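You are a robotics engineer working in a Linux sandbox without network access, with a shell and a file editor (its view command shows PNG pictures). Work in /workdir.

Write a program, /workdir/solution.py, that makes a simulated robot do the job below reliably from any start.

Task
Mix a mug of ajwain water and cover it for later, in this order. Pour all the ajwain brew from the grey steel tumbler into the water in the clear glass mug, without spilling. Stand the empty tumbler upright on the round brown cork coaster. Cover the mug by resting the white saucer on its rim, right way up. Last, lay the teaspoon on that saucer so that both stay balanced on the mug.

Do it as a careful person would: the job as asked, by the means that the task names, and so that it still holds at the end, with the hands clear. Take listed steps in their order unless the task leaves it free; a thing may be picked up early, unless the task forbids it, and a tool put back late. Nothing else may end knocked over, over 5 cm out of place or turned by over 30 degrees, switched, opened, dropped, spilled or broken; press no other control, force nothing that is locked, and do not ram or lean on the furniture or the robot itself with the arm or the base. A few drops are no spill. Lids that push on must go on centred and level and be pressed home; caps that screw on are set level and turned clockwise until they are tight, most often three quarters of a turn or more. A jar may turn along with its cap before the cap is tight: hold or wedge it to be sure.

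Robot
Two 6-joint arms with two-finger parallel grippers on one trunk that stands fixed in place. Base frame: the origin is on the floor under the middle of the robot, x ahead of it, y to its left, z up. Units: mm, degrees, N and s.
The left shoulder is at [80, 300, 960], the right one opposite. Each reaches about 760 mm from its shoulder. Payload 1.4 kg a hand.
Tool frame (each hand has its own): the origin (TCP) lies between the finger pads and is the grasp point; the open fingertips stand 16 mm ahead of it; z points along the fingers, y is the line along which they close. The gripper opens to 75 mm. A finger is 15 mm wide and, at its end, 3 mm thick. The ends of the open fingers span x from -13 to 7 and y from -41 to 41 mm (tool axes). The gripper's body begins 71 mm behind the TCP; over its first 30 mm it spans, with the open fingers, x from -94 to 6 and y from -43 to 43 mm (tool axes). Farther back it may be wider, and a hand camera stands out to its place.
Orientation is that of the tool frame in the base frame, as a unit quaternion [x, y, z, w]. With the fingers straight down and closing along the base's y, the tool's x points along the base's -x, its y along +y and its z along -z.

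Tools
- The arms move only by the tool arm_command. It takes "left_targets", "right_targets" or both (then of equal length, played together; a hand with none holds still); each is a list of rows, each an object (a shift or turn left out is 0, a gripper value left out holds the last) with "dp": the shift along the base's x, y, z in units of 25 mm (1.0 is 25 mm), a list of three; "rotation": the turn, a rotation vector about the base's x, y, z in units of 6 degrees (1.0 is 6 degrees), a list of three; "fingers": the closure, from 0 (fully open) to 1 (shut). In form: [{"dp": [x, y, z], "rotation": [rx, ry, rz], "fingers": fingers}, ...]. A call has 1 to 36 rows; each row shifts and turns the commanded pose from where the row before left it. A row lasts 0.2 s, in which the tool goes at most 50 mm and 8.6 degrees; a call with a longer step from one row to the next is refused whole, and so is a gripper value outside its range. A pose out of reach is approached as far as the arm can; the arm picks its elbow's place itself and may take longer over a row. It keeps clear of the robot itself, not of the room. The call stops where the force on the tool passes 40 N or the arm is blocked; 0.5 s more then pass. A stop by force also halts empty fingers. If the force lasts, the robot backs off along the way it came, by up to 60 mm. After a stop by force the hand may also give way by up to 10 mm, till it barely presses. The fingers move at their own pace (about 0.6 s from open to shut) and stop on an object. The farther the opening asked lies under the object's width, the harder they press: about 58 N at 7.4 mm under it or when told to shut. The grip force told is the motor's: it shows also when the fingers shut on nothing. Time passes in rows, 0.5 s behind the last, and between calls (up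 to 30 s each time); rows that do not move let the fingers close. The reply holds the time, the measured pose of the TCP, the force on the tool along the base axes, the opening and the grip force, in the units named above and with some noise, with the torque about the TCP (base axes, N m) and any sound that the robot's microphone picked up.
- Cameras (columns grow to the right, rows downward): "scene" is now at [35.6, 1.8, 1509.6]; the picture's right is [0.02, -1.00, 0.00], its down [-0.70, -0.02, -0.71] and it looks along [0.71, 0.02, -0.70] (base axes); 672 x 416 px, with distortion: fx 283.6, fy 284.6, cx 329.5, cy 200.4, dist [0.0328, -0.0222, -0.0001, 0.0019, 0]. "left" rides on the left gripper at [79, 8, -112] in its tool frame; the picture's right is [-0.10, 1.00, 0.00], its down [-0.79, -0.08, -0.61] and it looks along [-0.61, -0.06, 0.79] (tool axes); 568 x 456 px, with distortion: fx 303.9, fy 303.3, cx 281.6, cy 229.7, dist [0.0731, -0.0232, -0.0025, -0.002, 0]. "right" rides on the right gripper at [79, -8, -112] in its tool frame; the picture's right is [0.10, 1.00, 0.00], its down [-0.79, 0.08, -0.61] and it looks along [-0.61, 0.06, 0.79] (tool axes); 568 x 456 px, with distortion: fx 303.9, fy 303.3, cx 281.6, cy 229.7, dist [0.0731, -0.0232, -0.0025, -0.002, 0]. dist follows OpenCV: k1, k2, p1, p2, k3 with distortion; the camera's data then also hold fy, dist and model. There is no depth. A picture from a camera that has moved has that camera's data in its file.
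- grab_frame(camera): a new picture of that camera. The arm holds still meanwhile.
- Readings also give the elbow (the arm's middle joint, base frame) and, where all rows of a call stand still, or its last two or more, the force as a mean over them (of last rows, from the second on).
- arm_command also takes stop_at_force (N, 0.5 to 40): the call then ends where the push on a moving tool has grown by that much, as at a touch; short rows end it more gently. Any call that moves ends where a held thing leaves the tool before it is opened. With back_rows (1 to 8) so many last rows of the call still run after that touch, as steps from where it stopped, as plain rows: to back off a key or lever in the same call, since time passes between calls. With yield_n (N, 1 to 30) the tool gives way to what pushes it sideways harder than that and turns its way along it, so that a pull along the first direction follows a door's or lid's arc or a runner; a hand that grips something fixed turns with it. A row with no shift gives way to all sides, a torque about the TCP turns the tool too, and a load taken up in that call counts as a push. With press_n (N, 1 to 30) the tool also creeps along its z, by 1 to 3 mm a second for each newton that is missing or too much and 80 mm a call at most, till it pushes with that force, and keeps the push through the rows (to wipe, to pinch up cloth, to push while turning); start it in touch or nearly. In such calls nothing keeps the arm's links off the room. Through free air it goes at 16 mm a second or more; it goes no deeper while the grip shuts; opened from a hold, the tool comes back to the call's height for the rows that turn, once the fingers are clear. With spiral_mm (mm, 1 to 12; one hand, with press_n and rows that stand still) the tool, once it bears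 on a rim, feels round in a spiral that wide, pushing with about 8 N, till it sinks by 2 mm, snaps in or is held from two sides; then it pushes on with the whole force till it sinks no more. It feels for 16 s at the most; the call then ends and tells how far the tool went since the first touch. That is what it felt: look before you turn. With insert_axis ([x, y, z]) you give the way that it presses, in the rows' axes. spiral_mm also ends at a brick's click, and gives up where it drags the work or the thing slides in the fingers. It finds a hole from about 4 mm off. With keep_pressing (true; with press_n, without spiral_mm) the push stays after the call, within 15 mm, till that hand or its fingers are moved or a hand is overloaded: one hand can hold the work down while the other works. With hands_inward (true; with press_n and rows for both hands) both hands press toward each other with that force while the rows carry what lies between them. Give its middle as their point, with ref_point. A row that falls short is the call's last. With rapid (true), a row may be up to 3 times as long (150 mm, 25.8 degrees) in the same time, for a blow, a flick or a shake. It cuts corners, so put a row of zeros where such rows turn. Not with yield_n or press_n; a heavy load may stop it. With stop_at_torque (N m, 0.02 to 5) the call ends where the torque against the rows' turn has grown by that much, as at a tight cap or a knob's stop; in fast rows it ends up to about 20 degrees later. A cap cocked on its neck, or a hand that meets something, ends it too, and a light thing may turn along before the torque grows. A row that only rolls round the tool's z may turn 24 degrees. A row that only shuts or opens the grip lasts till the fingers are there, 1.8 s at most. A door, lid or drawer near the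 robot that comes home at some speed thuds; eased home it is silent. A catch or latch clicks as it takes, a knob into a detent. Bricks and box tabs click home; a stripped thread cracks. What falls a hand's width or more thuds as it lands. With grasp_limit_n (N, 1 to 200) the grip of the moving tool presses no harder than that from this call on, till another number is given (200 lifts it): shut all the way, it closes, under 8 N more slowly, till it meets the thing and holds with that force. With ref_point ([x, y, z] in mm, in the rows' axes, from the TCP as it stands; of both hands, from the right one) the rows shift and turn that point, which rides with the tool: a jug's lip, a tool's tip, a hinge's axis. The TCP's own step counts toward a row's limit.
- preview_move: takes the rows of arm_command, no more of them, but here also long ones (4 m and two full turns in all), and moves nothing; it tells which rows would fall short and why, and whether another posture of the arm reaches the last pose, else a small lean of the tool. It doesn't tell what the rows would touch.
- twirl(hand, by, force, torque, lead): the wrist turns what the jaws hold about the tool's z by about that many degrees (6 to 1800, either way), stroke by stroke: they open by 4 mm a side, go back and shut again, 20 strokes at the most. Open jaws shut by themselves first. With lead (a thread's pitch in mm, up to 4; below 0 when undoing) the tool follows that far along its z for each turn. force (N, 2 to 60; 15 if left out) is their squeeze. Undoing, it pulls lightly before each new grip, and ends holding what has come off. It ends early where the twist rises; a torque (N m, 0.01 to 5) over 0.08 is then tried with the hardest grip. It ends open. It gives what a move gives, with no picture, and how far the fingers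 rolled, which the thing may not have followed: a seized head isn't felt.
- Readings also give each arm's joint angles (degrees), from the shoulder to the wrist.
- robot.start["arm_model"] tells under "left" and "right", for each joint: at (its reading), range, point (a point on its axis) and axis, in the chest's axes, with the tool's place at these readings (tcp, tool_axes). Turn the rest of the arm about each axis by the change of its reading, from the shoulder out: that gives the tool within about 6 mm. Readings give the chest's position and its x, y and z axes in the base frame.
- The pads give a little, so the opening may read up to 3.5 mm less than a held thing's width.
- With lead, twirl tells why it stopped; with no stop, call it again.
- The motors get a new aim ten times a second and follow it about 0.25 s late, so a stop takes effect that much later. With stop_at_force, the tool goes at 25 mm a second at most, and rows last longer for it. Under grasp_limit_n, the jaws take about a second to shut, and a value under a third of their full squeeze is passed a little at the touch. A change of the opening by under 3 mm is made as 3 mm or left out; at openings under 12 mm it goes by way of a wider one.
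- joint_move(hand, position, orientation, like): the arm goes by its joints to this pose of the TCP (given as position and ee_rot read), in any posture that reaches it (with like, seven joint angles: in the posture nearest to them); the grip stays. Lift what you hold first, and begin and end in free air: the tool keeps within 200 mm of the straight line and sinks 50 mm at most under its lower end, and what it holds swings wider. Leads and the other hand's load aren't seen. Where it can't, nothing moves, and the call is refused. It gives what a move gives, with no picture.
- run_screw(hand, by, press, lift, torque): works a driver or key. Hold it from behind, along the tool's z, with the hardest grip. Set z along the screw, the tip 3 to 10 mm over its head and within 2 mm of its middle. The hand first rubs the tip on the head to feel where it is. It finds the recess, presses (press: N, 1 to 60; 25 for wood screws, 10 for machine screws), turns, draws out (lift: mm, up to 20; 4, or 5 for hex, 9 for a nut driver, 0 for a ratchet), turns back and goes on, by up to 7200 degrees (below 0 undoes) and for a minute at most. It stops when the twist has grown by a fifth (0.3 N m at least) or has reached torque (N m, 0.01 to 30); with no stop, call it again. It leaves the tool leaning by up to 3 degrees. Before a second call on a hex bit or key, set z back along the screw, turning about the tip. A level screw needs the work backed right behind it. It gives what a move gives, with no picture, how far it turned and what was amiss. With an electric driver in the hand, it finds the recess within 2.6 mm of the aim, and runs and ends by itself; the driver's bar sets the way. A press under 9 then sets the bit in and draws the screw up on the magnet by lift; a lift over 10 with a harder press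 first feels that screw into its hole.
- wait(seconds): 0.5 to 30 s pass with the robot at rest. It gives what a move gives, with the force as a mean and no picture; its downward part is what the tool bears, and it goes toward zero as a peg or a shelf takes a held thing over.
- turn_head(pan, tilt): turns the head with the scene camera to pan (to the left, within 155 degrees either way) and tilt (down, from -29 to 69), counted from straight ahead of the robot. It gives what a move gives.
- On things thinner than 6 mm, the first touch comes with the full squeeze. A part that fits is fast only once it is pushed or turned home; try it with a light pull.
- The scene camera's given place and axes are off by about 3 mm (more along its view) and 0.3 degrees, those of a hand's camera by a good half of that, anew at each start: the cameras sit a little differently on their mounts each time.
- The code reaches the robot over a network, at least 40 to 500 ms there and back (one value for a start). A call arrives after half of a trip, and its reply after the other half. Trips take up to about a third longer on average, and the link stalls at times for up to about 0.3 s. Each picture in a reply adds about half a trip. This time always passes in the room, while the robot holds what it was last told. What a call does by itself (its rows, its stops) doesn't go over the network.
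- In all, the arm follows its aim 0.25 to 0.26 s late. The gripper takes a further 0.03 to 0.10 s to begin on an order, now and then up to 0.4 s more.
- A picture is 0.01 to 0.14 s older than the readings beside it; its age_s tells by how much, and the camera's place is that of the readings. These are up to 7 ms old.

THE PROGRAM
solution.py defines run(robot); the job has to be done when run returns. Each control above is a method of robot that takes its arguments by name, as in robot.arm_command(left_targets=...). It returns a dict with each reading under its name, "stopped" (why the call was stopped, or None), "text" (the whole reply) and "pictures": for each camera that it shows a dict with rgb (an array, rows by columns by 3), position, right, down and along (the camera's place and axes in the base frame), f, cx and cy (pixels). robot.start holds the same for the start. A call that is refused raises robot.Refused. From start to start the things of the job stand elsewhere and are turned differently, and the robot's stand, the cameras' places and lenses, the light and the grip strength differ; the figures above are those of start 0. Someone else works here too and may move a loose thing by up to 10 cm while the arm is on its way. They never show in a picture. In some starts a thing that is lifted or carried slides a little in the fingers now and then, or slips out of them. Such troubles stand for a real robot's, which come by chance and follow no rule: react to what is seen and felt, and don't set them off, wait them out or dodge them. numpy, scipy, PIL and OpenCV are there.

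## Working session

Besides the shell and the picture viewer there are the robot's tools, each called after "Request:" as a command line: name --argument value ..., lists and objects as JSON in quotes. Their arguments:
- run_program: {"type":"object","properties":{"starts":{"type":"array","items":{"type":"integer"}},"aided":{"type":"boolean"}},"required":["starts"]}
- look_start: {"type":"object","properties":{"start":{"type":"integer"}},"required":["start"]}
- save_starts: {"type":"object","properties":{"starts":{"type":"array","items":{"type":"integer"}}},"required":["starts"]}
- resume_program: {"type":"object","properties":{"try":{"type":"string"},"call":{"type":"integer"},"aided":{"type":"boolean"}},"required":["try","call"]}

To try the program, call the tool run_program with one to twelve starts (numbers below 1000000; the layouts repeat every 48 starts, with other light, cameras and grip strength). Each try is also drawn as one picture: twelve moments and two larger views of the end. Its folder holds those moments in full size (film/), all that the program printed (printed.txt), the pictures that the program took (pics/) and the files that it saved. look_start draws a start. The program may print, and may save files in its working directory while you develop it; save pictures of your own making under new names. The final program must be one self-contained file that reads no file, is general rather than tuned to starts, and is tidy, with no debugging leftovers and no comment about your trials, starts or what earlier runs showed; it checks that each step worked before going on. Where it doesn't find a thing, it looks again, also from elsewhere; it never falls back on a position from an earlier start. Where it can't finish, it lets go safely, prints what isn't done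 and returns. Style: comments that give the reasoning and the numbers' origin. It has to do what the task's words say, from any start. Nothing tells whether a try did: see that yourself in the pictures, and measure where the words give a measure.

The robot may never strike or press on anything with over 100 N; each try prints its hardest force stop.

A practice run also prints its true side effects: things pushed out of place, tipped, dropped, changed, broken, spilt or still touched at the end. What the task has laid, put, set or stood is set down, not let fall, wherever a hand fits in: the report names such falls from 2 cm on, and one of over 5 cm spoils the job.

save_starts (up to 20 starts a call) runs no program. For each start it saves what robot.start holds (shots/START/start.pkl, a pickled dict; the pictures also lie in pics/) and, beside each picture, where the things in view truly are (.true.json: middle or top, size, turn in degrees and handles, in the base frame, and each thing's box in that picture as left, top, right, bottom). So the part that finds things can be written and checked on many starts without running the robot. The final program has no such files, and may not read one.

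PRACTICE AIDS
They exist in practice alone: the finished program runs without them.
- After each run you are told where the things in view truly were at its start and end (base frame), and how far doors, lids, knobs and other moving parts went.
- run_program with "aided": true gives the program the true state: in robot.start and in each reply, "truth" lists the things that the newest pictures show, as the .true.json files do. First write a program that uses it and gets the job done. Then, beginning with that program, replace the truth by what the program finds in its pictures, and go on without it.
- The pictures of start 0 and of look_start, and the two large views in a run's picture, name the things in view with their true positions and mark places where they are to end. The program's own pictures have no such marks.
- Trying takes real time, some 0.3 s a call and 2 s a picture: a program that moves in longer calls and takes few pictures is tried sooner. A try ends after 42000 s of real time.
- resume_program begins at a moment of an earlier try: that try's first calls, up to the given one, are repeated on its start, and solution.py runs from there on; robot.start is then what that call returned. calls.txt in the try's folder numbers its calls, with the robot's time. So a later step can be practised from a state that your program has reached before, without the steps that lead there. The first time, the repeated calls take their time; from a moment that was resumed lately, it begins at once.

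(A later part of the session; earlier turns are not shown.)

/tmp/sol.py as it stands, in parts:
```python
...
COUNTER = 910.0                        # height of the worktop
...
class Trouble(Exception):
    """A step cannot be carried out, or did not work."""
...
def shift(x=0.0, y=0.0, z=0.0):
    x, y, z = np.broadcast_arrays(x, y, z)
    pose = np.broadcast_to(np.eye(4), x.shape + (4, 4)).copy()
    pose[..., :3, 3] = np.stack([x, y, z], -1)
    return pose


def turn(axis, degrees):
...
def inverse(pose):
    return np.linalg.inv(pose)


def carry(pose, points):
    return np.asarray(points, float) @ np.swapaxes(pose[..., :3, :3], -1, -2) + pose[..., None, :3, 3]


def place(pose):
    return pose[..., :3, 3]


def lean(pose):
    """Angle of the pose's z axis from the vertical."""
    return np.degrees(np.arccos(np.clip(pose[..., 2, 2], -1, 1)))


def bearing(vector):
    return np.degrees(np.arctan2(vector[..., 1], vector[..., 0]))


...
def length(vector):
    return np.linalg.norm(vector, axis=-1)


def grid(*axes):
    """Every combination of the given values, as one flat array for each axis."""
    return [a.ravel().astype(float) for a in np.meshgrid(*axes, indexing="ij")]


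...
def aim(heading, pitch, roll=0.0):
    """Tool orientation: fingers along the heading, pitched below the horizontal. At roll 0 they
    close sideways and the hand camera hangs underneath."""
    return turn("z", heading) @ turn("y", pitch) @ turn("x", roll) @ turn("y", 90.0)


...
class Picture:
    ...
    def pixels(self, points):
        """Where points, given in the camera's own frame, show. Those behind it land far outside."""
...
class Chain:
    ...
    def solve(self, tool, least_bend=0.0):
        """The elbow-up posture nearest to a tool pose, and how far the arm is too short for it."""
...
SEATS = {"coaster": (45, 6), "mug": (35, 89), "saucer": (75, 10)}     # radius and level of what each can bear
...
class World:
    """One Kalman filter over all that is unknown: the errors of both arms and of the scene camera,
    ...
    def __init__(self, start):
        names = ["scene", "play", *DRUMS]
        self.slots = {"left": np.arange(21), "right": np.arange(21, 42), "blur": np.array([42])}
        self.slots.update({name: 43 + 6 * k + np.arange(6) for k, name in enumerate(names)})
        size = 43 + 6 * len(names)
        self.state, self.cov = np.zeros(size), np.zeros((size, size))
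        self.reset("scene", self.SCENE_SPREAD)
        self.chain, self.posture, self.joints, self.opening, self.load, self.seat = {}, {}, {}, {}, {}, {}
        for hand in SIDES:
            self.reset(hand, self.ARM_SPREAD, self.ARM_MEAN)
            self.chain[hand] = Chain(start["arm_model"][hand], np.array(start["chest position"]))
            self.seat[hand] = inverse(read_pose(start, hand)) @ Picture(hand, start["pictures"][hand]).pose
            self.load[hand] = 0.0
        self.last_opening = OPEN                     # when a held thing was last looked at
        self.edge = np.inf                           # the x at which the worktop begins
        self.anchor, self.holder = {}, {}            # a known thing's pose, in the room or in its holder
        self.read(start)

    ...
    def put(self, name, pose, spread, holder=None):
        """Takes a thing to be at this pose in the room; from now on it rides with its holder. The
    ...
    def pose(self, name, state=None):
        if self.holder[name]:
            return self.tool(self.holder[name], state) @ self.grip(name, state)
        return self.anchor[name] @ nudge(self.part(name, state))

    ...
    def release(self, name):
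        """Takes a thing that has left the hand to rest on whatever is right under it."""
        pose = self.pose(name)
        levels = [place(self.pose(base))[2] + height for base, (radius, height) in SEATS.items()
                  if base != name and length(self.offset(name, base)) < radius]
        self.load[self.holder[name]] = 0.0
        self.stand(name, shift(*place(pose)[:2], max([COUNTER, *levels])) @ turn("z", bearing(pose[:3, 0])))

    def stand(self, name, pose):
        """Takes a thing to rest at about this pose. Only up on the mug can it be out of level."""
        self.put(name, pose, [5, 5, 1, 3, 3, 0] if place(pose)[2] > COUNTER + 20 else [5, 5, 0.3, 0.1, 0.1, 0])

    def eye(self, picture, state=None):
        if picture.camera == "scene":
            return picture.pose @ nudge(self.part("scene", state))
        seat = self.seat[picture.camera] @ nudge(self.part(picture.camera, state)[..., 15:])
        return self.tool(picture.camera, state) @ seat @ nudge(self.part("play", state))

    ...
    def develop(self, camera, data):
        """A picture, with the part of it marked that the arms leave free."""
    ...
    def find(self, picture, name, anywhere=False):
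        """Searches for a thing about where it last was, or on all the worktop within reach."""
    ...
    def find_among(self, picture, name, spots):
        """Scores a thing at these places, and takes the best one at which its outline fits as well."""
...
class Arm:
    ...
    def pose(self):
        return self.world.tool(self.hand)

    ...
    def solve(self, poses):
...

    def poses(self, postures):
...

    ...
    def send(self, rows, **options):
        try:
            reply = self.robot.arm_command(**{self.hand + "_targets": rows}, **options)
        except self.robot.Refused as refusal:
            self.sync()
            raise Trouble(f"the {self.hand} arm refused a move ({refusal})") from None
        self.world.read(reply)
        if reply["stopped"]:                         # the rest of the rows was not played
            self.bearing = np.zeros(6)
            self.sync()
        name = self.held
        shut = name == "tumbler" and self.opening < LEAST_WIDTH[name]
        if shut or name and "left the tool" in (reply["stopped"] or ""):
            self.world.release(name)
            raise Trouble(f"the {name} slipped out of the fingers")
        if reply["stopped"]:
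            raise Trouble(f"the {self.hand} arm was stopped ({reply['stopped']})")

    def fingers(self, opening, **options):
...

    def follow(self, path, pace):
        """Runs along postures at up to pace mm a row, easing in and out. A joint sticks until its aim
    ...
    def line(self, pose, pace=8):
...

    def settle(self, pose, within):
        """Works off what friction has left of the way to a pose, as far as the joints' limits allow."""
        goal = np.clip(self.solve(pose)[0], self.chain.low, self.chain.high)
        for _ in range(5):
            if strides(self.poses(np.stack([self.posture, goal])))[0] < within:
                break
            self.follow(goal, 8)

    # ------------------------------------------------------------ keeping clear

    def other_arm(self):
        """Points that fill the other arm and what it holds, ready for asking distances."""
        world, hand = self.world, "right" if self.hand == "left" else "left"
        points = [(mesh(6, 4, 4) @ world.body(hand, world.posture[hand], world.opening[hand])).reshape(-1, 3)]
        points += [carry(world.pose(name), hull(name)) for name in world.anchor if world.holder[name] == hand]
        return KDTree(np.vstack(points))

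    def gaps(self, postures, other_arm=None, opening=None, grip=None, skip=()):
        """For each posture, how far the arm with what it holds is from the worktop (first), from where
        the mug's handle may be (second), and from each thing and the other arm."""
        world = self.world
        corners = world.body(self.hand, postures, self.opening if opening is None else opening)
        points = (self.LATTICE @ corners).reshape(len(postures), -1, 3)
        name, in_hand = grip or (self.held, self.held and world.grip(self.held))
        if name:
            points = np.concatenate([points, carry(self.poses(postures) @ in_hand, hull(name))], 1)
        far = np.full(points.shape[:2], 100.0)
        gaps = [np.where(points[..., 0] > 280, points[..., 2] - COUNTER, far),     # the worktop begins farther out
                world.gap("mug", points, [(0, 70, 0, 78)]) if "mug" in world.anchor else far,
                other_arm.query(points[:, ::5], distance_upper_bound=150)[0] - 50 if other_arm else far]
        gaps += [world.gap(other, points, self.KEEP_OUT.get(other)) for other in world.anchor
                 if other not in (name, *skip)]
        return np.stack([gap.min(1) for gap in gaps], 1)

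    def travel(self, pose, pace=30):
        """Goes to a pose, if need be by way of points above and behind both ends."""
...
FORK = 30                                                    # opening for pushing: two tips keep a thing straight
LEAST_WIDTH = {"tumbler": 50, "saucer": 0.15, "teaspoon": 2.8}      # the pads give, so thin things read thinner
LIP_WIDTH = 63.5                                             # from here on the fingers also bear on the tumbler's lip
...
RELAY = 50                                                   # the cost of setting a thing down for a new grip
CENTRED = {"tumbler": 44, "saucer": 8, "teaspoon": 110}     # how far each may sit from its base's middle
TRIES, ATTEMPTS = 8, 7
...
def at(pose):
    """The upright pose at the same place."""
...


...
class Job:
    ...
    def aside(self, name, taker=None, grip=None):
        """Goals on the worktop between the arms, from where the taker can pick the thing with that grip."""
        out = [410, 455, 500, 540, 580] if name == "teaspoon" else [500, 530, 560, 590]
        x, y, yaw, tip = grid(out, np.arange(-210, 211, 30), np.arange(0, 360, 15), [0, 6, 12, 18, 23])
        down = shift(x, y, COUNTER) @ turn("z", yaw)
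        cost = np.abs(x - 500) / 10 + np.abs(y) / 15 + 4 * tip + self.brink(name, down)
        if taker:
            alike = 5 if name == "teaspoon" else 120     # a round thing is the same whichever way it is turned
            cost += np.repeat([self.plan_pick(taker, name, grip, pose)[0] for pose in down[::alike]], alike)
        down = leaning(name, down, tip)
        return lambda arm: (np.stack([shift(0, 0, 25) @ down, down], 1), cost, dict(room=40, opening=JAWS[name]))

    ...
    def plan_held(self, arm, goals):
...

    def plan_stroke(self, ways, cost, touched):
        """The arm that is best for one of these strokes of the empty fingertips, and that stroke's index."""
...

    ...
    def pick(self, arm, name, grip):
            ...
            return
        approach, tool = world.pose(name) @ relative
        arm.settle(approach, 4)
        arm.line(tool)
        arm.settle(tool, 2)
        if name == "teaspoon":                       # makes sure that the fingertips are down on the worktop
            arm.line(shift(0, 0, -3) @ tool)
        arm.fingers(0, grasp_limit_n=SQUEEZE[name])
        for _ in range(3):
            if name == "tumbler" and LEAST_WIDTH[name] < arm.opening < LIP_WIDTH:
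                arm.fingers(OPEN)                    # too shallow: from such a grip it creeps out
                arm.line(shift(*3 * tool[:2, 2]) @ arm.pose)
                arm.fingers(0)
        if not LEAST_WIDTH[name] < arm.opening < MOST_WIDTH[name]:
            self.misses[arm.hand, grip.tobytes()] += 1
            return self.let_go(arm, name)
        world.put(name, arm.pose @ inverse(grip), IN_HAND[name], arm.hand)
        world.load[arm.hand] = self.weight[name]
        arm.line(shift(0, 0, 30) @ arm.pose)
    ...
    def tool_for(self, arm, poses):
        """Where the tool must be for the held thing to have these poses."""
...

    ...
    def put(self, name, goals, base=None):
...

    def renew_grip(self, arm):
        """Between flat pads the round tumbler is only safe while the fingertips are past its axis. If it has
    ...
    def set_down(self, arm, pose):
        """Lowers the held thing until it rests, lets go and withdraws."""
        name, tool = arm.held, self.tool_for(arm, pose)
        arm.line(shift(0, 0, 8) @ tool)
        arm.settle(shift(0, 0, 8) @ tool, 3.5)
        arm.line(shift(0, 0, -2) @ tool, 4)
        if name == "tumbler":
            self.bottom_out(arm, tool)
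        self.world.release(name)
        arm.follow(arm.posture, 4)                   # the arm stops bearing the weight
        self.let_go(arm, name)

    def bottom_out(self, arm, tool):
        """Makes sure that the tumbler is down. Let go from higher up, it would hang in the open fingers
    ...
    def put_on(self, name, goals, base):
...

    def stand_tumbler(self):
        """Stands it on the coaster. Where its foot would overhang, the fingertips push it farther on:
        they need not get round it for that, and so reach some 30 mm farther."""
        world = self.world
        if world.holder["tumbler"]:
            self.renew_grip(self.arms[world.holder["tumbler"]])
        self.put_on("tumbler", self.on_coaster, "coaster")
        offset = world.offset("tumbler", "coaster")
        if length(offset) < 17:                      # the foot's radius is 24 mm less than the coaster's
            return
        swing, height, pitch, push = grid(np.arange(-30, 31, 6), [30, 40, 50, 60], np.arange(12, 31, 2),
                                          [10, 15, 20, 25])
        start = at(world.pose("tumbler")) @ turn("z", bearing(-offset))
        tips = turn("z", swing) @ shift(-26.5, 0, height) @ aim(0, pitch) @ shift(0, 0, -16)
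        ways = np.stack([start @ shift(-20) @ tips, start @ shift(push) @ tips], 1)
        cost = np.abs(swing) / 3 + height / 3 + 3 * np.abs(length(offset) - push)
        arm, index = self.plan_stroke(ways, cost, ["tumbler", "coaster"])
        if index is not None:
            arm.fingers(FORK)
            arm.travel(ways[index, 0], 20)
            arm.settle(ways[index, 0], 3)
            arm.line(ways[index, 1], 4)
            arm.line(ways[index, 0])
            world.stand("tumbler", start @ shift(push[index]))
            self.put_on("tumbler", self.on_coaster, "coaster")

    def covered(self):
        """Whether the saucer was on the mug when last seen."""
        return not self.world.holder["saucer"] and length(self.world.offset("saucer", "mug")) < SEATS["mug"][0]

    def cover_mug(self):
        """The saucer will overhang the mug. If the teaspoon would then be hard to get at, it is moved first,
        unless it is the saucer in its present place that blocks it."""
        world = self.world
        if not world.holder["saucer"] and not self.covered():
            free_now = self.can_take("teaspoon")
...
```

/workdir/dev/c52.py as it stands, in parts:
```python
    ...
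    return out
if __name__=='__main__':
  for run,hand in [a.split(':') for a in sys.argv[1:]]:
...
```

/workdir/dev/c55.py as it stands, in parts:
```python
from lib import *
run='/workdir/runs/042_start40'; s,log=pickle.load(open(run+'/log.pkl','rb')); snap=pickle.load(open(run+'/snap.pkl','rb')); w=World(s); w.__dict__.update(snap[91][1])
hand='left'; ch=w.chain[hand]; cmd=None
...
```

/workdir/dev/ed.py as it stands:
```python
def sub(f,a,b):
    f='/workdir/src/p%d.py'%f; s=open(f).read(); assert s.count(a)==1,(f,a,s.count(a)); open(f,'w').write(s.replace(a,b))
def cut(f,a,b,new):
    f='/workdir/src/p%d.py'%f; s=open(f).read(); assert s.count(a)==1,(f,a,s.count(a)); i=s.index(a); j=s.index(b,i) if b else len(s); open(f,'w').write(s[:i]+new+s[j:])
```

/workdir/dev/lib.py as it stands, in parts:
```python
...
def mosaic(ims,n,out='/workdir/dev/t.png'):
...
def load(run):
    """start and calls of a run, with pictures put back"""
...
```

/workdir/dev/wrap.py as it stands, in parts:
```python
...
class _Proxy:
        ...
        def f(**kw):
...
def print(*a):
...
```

View /workdir/dev/t.png

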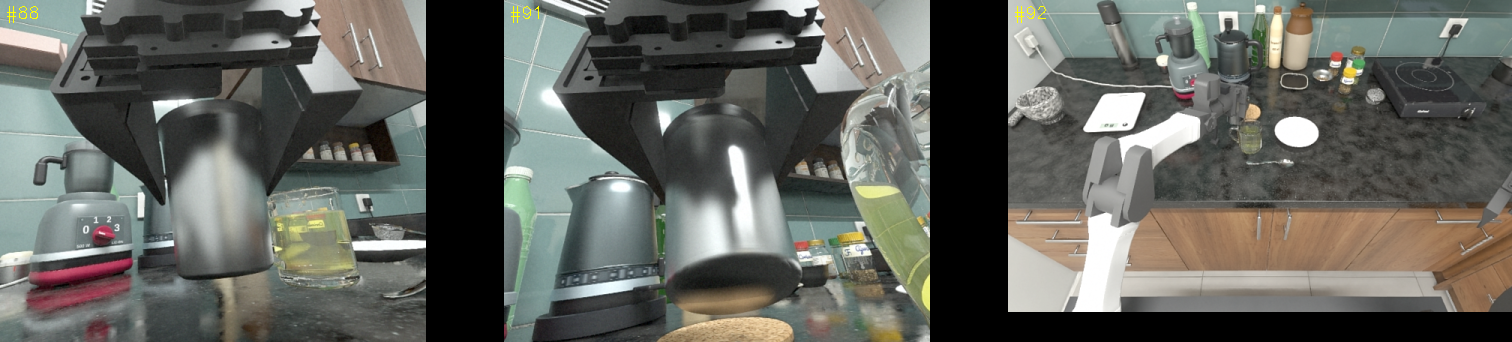

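```bash
cd /workdir; sed -n '/def release/,/def eye/p' src/p2.py; sed -n '/    def visible/,/def colours/p' src/p2.py; sed -n 14,19p src/p2.py
```

```text
    def release(self, name):
        """Takes a thing that has left the hand to rest on whatever is right under it."""
        pose = self.pose(name)
        levels = [place(self.pose(base))[2] + height for base, (radius, height) in SEATS.items()
                  if base != name and length(self.offset(name, base)) < radius]
        self.load[self.holder[name]] = 0.0
        self.stand(name, shift(*place(pose)[:2], max([COUNTER, *levels])) @ turn("z", bearing(pose[:3, 0])))

    def stand(self, name, pose):
        """Takes a thing to rest at about this pose. Only up on the mug can it be out of level."""
        self.put(name, pose, [5, 5, 1, 3, 3, 0] if place(pose)[2] > COUNTER + 20 else [5, 5, 0.3, 0.1, 0.1, 0])

    def eye(self, picture, state=None):
    def visible(self, picture, name, points):
        """Which points in the room show in the picture, unhidden by arms and other things."""
        eye = self.eye(picture)
        pixels = picture.pixels(carry(inverse(eye), points))
        shows = picture.inside(pixels, 6) & (sample(picture.free, pixels) > 0.5)
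        sight = place(eye) - points
        reach = np.minimum(np.arange(8, 300, 8)[:, None], length(sight)) / length(sight)
        for other in self.anchor:
            if other not in (name, "teaspoon"):      # that is too thin to hide anything
                shows &= self.gap(other, points + reach[..., None] * sight).min(0) > 0
        return shows

    def project(self, picture, name, kind, state):
        """A thing's outline in the picture: pixels, outward normals, and how the pixels move with the state."""
        states = state + 0.01 * np.vstack([np.zeros(len(state)), np.eye(len(state))])
        seen = inverse(self.eye(picture, states)) @ self.pose(name, states)
        points, outward, along = outline(kind, place(inverse(seen[0])))
        pixels = picture.pixels(carry(seen, points))
        out, tangent = (picture.pixels(carry(seen[0], points + 0.1 * way)) - pixels[0] for way in (outward, along))
        normals = tangent[:, ::-1] * [1, -1] / (length(tangent)[:, None] + 1e-9)
        normals *= np.sign((normals * out).sum(1))[:, None]
        pixels += self.part("blur", states)[..., None] * normals
        return points, pixels[0], normals, (pixels[1:] - pixels[0]) / 0.01

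    def fit(self, picture, name):
        """Fits a thing's outline to the picture, and keeps what that tells if it fits well. Gives the share
        of the outline that fits; 0 if the thing is not where it should be, None if too little of it shows."""
        least = 0.3 if self.holder[name] else 0.4
        self.reset("blur", 0.35)                     # glare widens a bright thing by a part of a pixel
        kind = looks(name, place(inverse(self.pose(name)) @ self.eye(picture)))
        points, pixels, normals, slopes = self.project(picture, name, kind, self.state)
        shows = self.visible(picture, name, carry(self.pose(name), points))
        if shows.mean() < least:
            return None

        # First the outline is tried all over the three ways in which it is most in doubt.
        rows = (slopes * normals).sum(-1).T[shows]
        variances, modes = (part[..., -3:] for part in np.linalg.eigh(rows @ self.cov @ rows.T))
        ways = (self.cov @ rows.T @ modes / np.sqrt(variances)).T
        swings = np.sqrt(2 * variances / len(rows))  # pixels that the outline moves for one spread
        width = np.clip(0.3 * length(swings), 1.5, 5)
        counts = np.minimum(np.round(4.5 * swings / width), 14)
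        trials = np.column_stack(grid(*[np.arange(-count, count + 1) * 3.5 / (count + 0.3) for count in counts]))
        spots = pixels[shows] + np.tensordot(trials @ ways, slopes[:, shows], 1)
        steps = picture.contrast(kind, spots - width * normals[shows], spots + width * normals[shows])
        state = self.state + trials[np.argmax(np.clip(steps, -0.3, 1).mean(1) - 0.004 * length(trials) ** 2)] @ ways

        # Then each point is drawn to the strongest edge across it, within a shrinking range.
        for reach in np.maximum(2.5 * width * 0.65 ** np.arange(6), 2.0):
            points, pixels, normals, slopes = self.project(picture, name, kind, state)
            shows = self.visible(picture, name, carry(self.eye(picture) @ inverse(self.eye(picture, state))
                                                      @ self.pose(name, state), points))
            offsets = np.arange(-reach, reach + 0.1, 0.25)
            spots = pixels[:, None] + normals[:, None] * offsets[:, None]
            steps = picture.contrast(kind, spots - normals[:, None], spots + normals[:, None])
            steps *= sample(picture.free, spots)     # the edge of a finger is not the thing's
            best = steps.argmax(1)
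            miss = offsets[best]
            found = shows & (steps.max(1) > 0.2) & (best > 0) & (best < len(offsets) - 1)
            weights = found / (1 + (2 * miss / reach) ** 4)
            rows = (slopes * normals).sum(-1).T
            pull = self.cov @ rows.T * weights
            damping = np.eye(len(state)) + pull @ rows
            miss_before = miss + rows @ (state - self.state)
            state = self.state + np.linalg.solve(damping, pull @ miss_before)
        if shows.mean() < least:
            return None
        moved = rows @ (state - self.state)
        surprise = (weights * moved) @ (miss_before - moved)     # the correction in spreads, squared
        share = (found & (np.abs(miss) < 1.3)).sum() / shows.sum()
        if share < 0.65 or surprise > 40:
            return 0
        self.state, self.cov = state, np.linalg.solve(damping, self.cov)
        return share

    def fit_in_hand(self, picture, name, spread):
        """Follows a held thing. If its outline fits poorly where it was, tries the ways in which it may
        have slid and swivelled between the pads."""
        hand, last, slots = self.holder[name], self.grip(name), self.slots[name]
        # The tumbler tapers, so it cannot move much while the opening stays the same.
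        steady = name == "tumbler" and abs(self.opening[hand] - self.last_opening) < 0.3
        self.last_opening = self.opening[hand]
        self.cov[slots, slots] += np.square(spread) * (0.03 if steady else 1)
        if name == "tumbler" and not steady:         # the fingers' edges squeeze its lip forward
            self.state[slots[4]] += 4
        before = copy.deepcopy(self)
        share = self.check(picture, name)
        if share is None or share > (0 if steady else 0.75):
            return
        to_beat = 0.85 if steady else share + 0.1
        x, z, swivel = grid([0, 10, -10, 20], [0, 10, -10], [0, 12, -12, 24, 36])
        for seat in shift(x, 0, z + 12) @ turn("y", swivel) @ shift(0, 0, -12) @ last:     # about the fingertips
            trial = copy.deepcopy(before)
            trial.put(name, self.tool(hand) @ seat, spread, hand)
            share = trial.fit(picture, name) or 0
            if share > to_beat:
                self.state, self.cov, self.anchor, to_beat = trial.state, trial.cov, trial.anchor, share + 0.02

    def match(self, picture, name, poses, probes, enough=1.0):
        """How well a thing would explain the picture at each of many poses, from -1 to 1. A full score
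        needs this share of the probes to be in view."""
        seen = (inverse(self.eye(picture)) @ poses).astype(np.float32)
        usable = picture.free.copy()
        for other in set(self.anchor) - {name, "teaspoon"}:      # what shows another thing says nothing of this
            if place(self.pose(other))[2] + HEIGHT[other] > place(poses)[0, 2] + 10:   # unless this lies over it
                corners = carry(inverse(self.eye(picture)) @ self.pose(other), hull(other))
                if corners[:, 2].min() > 5:
                    cv2.fillConvexPoly(usable, cv2.convexHull(picture.pixels(corners).astype(np.int32)), 0)
        image = np.dstack([picture.channels, usable])
        score = share = 0
        for weight, channel, full, inner, *outers in probes:
            pixels = picture.pixels(np.stack([carry(seen, points) for points in (inner, *outers)]))
            values = sample(image, pixels)
            usable = (values[..., 3] * picture.inside(pixels)).min(0)
            contrast = (values[0, ..., channel] - values[1:, ..., channel]) / full
            score += weight * (np.clip(contrast.min(0), -1, 1) * usable).mean(-1)
            share += weight * usable.mean(-1)
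        return score / np.maximum(share, enough)

    def spoon_near(self, picture, pose):
        """The best pose of the teaspoon near a given one, and its score."""
        for size in (1.0, 0.3):
            x, y, yaw = grid(*[np.linspace(-10, 10, 9) * size] * 3)
            poses = pose @ shift(x, y) @ turn("z", yaw)
            scores = self.match(picture, "teaspoon", poses, PROBES["teaspoon"], enough=0.65)
            good = np.maximum(scores - scores.max() + 0.04, 0)       # the peak is flat: take its middle
            pose = pose @ shift(*np.average([x, y], 1, good)) @ turn("z", np.average(yaw, 0, good))
        return pose, scores.max()

    def check(self, picture, name):
        """Like fit, for any thing."""
        if name != "teaspoon":
            return self.fit(picture, name)
        points = carry(self.pose(name), np.vstack([spoon_handle(4), spoon_bowl(28, 20)]))
        sight = place(self.eye(picture)) - place(self.pose(name))
        if (points[:, 2].mean() > COUNTER + 20 or self.holder[name] or sight[2] < 0.42 * length(sight)
                or self.visible(picture, name, points).mean() < 0.8):
            return None                              # it only stands out on the worktop, and seen from above
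        # The bowl alone scores well, so the handle has to prove itself against every other way round it.
        x, y, yaw = grid([0, -4, 4], [0, -4, 4], np.arange(0, 360, 3))
        poses = self.spoon_near(picture, self.pose(name))[0] @ shift(50 + x, y) @ turn("z", yaw) @ shift(-50)
        handles = self.match(picture, name, poses, PROBES["handle"], enough=0.6)
        pose, score = self.spoon_near(picture, poses[handles.argmax()])
        if min(score, handles.max()) < 0.58:
            return 0
        self.stand(name, pose)
        return score

    def find(self, picture, name, anywhere=False):
        """Searches for a thing about where it last was, or on all the worktop within reach."""
        x, y = grid(np.arange(328, 900, 4), np.arange(-600, 600, 4))     # from the worktop's front edge on
        near = np.hypot(x - 60, np.abs(y) - 300) < (680 if name == "teaspoon" else 830)
        if name in self.anchor:                      # others move it by 10 cm; the teaspoon's bowl is 5 cm off
            last = place(self.pose(name))
            about = length(np.column_stack([x, y]) - last[:2]) < 170
            if (name != "teaspoon" and last[2] > COUNTER + 3
                    and self.find_among(picture, name, shift(x[about], y[about], last[2]))):
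                return True
            near = near if anywhere else about
        return self.find_among(picture, name, shift(x[near], y[near], COUNTER))

    def find_among(self, picture, name, spots):
        """Scores a thing at these places, and takes the best one at which its outline fits as well."""
        poses = spots @ turn("z", bearing(place(spots) - place(self.eye(picture))))
        if name == "teaspoon":                       # try it every way round about the likeliest bowls
            bowls = np.argsort(-self.match(picture, name, poses, PROBES["bright spot"]))[:300]
            poses = (poses[bowls, None] @ turn("z", np.arange(0.0, 360, 4)) @ shift(-50)).reshape(-1, 4, 4)
        scores = self.match(picture, name, poses, PROBES[name])
        before = copy.deepcopy((self.state, self.cov, self.anchor, self.holder))
        while scores.max() > LEAST_SCORE[name]:
            best = poses[scores.argmax()]
            self.stand(name, best)
            if self.check(picture, name):
                return True
            scores[length(place(poses) - place(best)) < 40] = 0
        self.state, self.cov, self.anchor, self.holder = before
        return False

    def colours(self, picture, name, points):
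HEIGHT = {name: drums[0][3] for name, drums in DRUMS.items()}
DISH = [30, 75, 76], [5, 19, -50]                     # radii and heights of the saucer's upper side
SEATS = {"coaster": (45, 6), "mug": (35, 89), "saucer": (75, 10)}     # radius and level of what each can bear
GREY, WARMTH, EDGINESS = range(3)                     # the channels of a Picture
```

```bash
cd /workdir/dev; python - <<'E'
from lib import *
s,log=load('/workdir/runs/042_start24'); snap=pickle.load(open('/workdir/runs/042_start24/snap.pkl','rb')); w=World(s); ims=[]
for n in (135,146,157,163):
    w.__dict__.update(copy.deepcopy(snap[n][1])); cam=snap[n][0]; pic=w.develop(cam,log[n-1][2]['pictures'][cam])
    im=np.clip(255*(pic.rgb[...,::-1]/255)**.65,0,255).astype(np.uint8); c=pic.pixels(carry(inverse(w.eye(pic)),[[780,235,950]]))[0].astype(int); h=28 if cam=='scene' else 130
    im=cv2.getRectSubPix(im,(2*h,2*h),tuple(map(float,c))); im=cv2.resize(im,(360,360),interpolation=cv2.INTER_CUBIC); ims.append(im if cam=='scene' else im[::-1,::-1])
mosaic(ims,4)
E
```

```text
(no output)
```

View /workdir/dev/t.png

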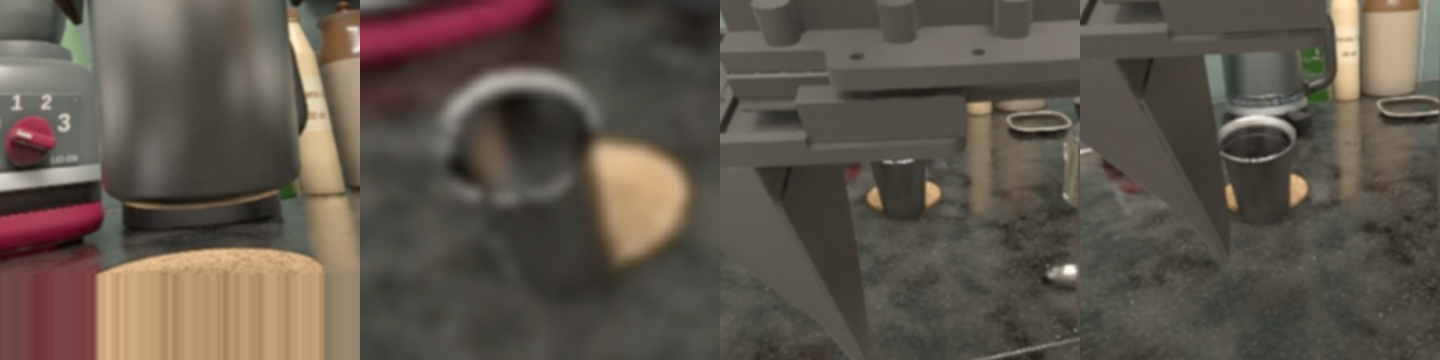

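```bash
cd /workdir; cp -r src src_v10; cd dev; python - <<'E'
from ed import *
# --- lowering by the shoulder
sub(3,'''    # ------------------------------------------------------------ keeping clear
''','''    def swung(self, posture, height):
        """The posture in which the shoulder alone has taken the tool to this height. The tool works about
        level with the shoulder, so it moves nearly upright."""
        tool = place(self.poses(posture))
        return posture + np.degrees((tool[2] - height) / length((tool - self.chain.base)[:2])) * np.eye(6)[1]

    def lower(self, height):
        """Brings the tool down by the shoulder alone. On a straight way the elbow may have to turn back,
        and then it overshoots by up to a centimetre."""
        if place(self.pose)[2] > height + 1.5:
            self.follow(self.swung(self.posture, height), 4)

    # ------------------------------------------------------------ keeping clear
''')
cut(4,'''        arm.line(shift(0, 0, 8) @ tool)
''','''        self.world.release(name)
''','''        height = place(tool)[2]
        above = arm.poses(arm.swung(arm.solve(tool)[0], height + 14))
        arm.line(above)
        arm.settle(above, 3.5)
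        arm.lower(height + 6)                        # this step takes up the joint's friction, the next is exact
        arm.lower(height - 2)
        if name == "tumbler":
            self.bottom_out(arm, tool)
''')
sub(4,'''                arm.line(shift(0, 0, -2) @ tool, 4)
        if place''','''                arm.lower(place(tool)[2] - 2)
        if place''')
# --- the edge
sub(3,'''        gaps = [np.where(points[..., 0] > 280, points[..., 2] - COUNTER, far),     # the worktop begins farther out
''','''        short = np.minimum(world.edge - 25 - points[..., 0], points[..., 2] - COUNTER + 50)    # over the doors' handles
        gaps = [np.maximum(points[..., 2] - COUNTER, short),
''')
sub(2,'''        self.edge = np.inf                           # the x at which the worktop begins
''','''        self.edge = 300.0                            # the x at which the worktop begins; at first the least
''')
sub(4,'''        out = [410, 455, 500, 540, 580] if name == "teaspoon" else [500, 530, 560, 590]
        x, y, yaw, tip = grid(out, np.arange(-210, 211, 30), np.arange(0, 360, 15), [0, 6, 12, 18, 23])
''','''        x, y, yaw, tip = grid(np.arange(self.world.edge + 50, 600, 30), np.arange(-210, 211, 30),
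                              np.arange(0, 360, 15), [0, 6, 12, 18, 23])
''')
# --- a leaning tumbler
sub(2,'''        """Takes a thing to rest at about this pose. Only up on the mug can it be out of level."""
        self.put(name, pose, [5, 5, 1, 3, 3, 0] if place(pose)[2] > COUNTER + 20 else [5, 5, 0.3, 0.1, 0.1, 0])
''','''        """Takes a thing to rest at about this pose. Unless it leans or is up on the mug, it is quite level."""
        level = place(pose)[2] < COUNTER + 20 and lean(pose) < 5
        self.put(name, pose, [5, 5, 0.3, 0.1, 0.1, 0] if level else [5, 5, 1, 3, 3, 0])
''')
sub(2,'''                return True
            near = near if anywhere else about
''','''                return True
            if name == "tumbler" and "coaster" in self.anchor and length(self.offset(name, "coaster")) < 76:
                out, around = grid(np.arange(48, 76, 4), np.arange(0.0, 360, 4))     # half on it, it leans out
                ring = turn("z", around) @ shift(out, 0, 4) @ turn("y", 9.0) @ turn("z", -around)
                if self.find_among(picture, name, shift(*place(self.pose("coaster"))) @ ring):
                    return True
            near = near if anywhere else about
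''')
sub(4,'''CENTRED = {"tumbler": 44,''','''CENTRED = {"tumbler": 70,''')
cut(4,'''    def stand_tumbler(self):
''','''    def covered(self):
''','''    def stand_tumbler(self):
        """Stands it on the coaster, and pushes it farther on while its foot overhangs."""
        world = self.world
        if world.holder["tumbler"]:
            self.renew_grip(self.arms[world.holder["tumbler"]])
        self.put_on("tumbler", self.on_coaster, "coaster")
        for _ in range(3):                           # the foot's radius is 24 mm less than the coaster's
            if length(world.offset("tumbler", "coaster")) > 17 and self.push_tumbler():
                self.put_on("tumbler", self.on_coaster, "coaster")
        if length(world.offset("tumbler", "coaster")) > 44:
            self.put("tumbler", self.on_coaster, "coaster")
            raise Trouble("the tumbler was half off the coaster")

    def push_tumbler(self):
        """Pushes it toward the coaster's middle. The fingertips need not get round it for that, and so reach
        some 30 mm farther; a longer stroke than 25 mm could tip it over. Tells whether an arm reached."""
        world = self.world
        offset = world.offset("tumbler", "coaster")
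        swing, height, pitch, push = grid(np.arange(-30, 31, 6), [30, 40, 50, 60], np.arange(12, 31, 2),
                                          [10, 15, 20, 25])
        start = at(world.pose("tumbler")) @ turn("z", bearing(-offset))
        tips = turn("z", swing) @ shift(-26.5, 0, height) @ aim(0, pitch) @ shift(0, 0, -16)
        ways = np.stack([start @ shift(-24) @ tips, start @ shift(push) @ tips], 1)
        cost = np.abs(swing) / 3 + height / 3 + 3 * np.abs(min(length(offset), 25) - push)
        arm, index = self.plan_stroke(ways, cost, ["tumbler", "coaster"])
        if index is not None:
            arm.fingers(FORK)
            arm.travel(ways[index, 0], 20)
            arm.settle(ways[index, 0], 3)
            arm.line(ways[index, 1], 4)
            arm.line(ways[index, 0])
            world.stand("tumbler", start @ shift(push[index], 0, COUNTER + SEATS["coaster"][1] - place(start)[2]))
        return index is not None

''')
sub(4,'''        for _ in range(3):
            if name == "tumbler" and LEAST_WIDTH[name] < arm.opening < LIP_WIDTH:
''','''        for _ in range(3):                           # empty, the tumbler needs less of a hold on its lip
            if name == "tumbler" and LEAST_WIDTH[name] < arm.opening < LIP_WIDTH - (2 if self.pours else 0):
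''')
E
cat > c56.py <<'E'
from lib import *
class R:
    class Refused(Exception): pass
    def joint_move(self,**k): raise self.Refused()
def restore(run,n):
    run='/workdir/runs/'+run; s,log=load(run); snap=pickle.load(open(run+'/snap.pkl','rb')); R.start=s; job=Job(R()); w=job.world
    w.__dict__.update(copy.deepcopy(snap[n][1])); job.log=log; job.snap=snap; return job,w
if __name__=='__main__':
    job,w=restore('042_start40',93); w.edge=383; arm=job.arms['left']; t=time.time()
    c,_,g=job.plan_held(arm,job.aside('tumbler')); print(c,g is not None and (place(g[-1]),lean(g[-1]),lean(job.tool_for(arm,g[-1]))-90),time.time()-t)
    job,w=restore('042_start24',146); w.edge=480
    for n in (146,148,150,152,154,157,163,165):
        w.__dict__.update(copy.deepcopy(job.snap[n][1])); cam=job.snap[n][0]; pic=w.develop(cam,job.log[n-1][2]['pictures'][cam])
        r=w.find(pic,'tumbler',True); P=w.pose('tumbler'); print(n,cam,r,place(P@shift(0,0,46.5)),lean(P),w.offset('tumbler','coaster'))
        if r:
            P=at(P)@turn('z',bearing(-w.offset('tumbler','coaster')))
            class Stop(Exception): pass
            def ps(ways,cost,t,f=Job.plan_stroke):
                a,i=f(job,ways,cost,t); print('   push',a.hand,i is not None and (place(inverse(P)@ways[i,1]@shift(0,0,16)),lean(ways[i,1])-90)); return a,None
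            job.plan_stroke=ps; job.push_tumbler()
E
python c56.py
```

```text
89.75954305876377 (array([433.  ,  90.  , 915.41]), np.float64(11.999999999999988), np.float64(-0.12627449005113078)) 11.900628566741943
146 scene False [783.2  226.57 962.05] 0.0 [-29.69   2.85]
148 scene False [783.2  226.57 962.05] 0.0 [-29.67   2.87]
150 scene False [783.2  226.57 962.05] 0.0 [-29.67   2.89]
152 scene False [767.41 231.48 961.96] 0.005179367636605897 [-53.64   9.7 ]
154 scene True [759.13 228.95 960.5 ] 12.976408359781102 [-52.54   5.17]
   push left (array([-1.5,  0. , 50. ]), np.float64(18.0))
157 left False [766.67 236.07 961.92] 0.010922561954197687 [-54.7    8.72]
163 left True [758.57 233.6  961.07] 14.727267221781064 [-50.81   5.89]
   push left (array([-1.5, -0. , 50. ]), np.float64(18.0))
165 left True [780.02 -11.99 956.46] 0.014653522327291611 [ -41.42 -239.29]
   push left False
```

```bash
cd /workdir; ls; ls dev; cat dev/mk.sh dev/final.sh dev/simall.sh; wc -l src/*; ls runs | tail -20
```

```text
dev
pics
runs
shots
solution.py
src
src_v1
src_v10
src_v2
src_v3
src_v4
src_v5
src_v6
src_v7
src_v8
src_v9
start0
a2.py
a3.py
a4.py
a5.py
a6.py
a7.py
a8.py
all48.txt
b1.py
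b2.py
b3.py
b4.py
b5.py
b6.py
b7.py
b8.py
base.py
c1.py
c10.py
c11.py
c12.py
c13.py
c14.py
c15.py
c16.py
c17.py
c18.py
c19.py
c2.py
c20.py
c21.py
c22.py
c23.py
c24.py
c25.py
c26.py
c27.py
c28.py
c29.py
c3.py
c30.py
c31.py
c32.py
c33.py
c34.py
c35.py
c36.py
c37.py
c38.py
c39.py
c4.py
c40.py
c41.py
c42.py
c43.py
c44.py
c45.py
c46.py
c47.py
c48.py
c49.py
c5.py
c50.py
c51.py
c52.py
c53.py
c54.py
c55.py
c56.py
c6.py
c7.py
c8.py
c9.py
cam.py
clean_v9.py
crops.py
crops2.py
d1.py
d10.py
d11.py
d2.py
d3.py
d4.py
d5.py
d6.py
d7.py
d8.py
d9.py
det.py
e1.py
e2.py
e3.py
e4.py
e5.py
e6.py
ed.py
ends.py
exp.py
exp_grip.py
final.sh
leads.npy
lib.py
m1.png
mk.sh
mont.py
obs.pkl
pic.py
replay.py
sim.py
sim2.py
simall.sh
t.png
t1.png
t1.py
tile.py
wrap.py
wrap2.py
x1.py
z.png
cd /workdir; cat src/p1.py src/p2.py src/p3.py src/p4.py dev/wrap.py dev/wrap2.py > solution.py; python -c "import ast;ast.parse(open('solution.py').read())"
cd /workdir; cat src/p1.py src/p2.py src/p3.py src/p4.py | grep -v '# DEV$' > solution.py; python -c "import ast;ast.parse(open('solution.py').read())"; awk 'length>120{print FILENAME": "FNR": "length}' solution.py; python -m pyflakes solution.py 2>/dev/null; wc -l solution.py
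cd /workdir/dev; export OMP_NUM_THREADS=1; python sim.py "$1[0::2]" > /tmp/a.txt & sleep 2; python sim.py "$1[1::2]" > /tmp/b.txt; wait; cat /tmp/a.txt /tmp/b.txt | sort -n | cut -c1-250
  245 src/p1.py
  454 src/p2.py
  250 src/p3.py
  699 src/p4.py
 1648 total
040_start226
040_start227
040_start228
040_start229
040_start230
040_start231
040_start232
040_start233
041_start22
041_start24
041_start28
041_start32
041_start40
041_start9
042_start22
042_start224
042_start24
042_start32
042_start40
042_start9
```

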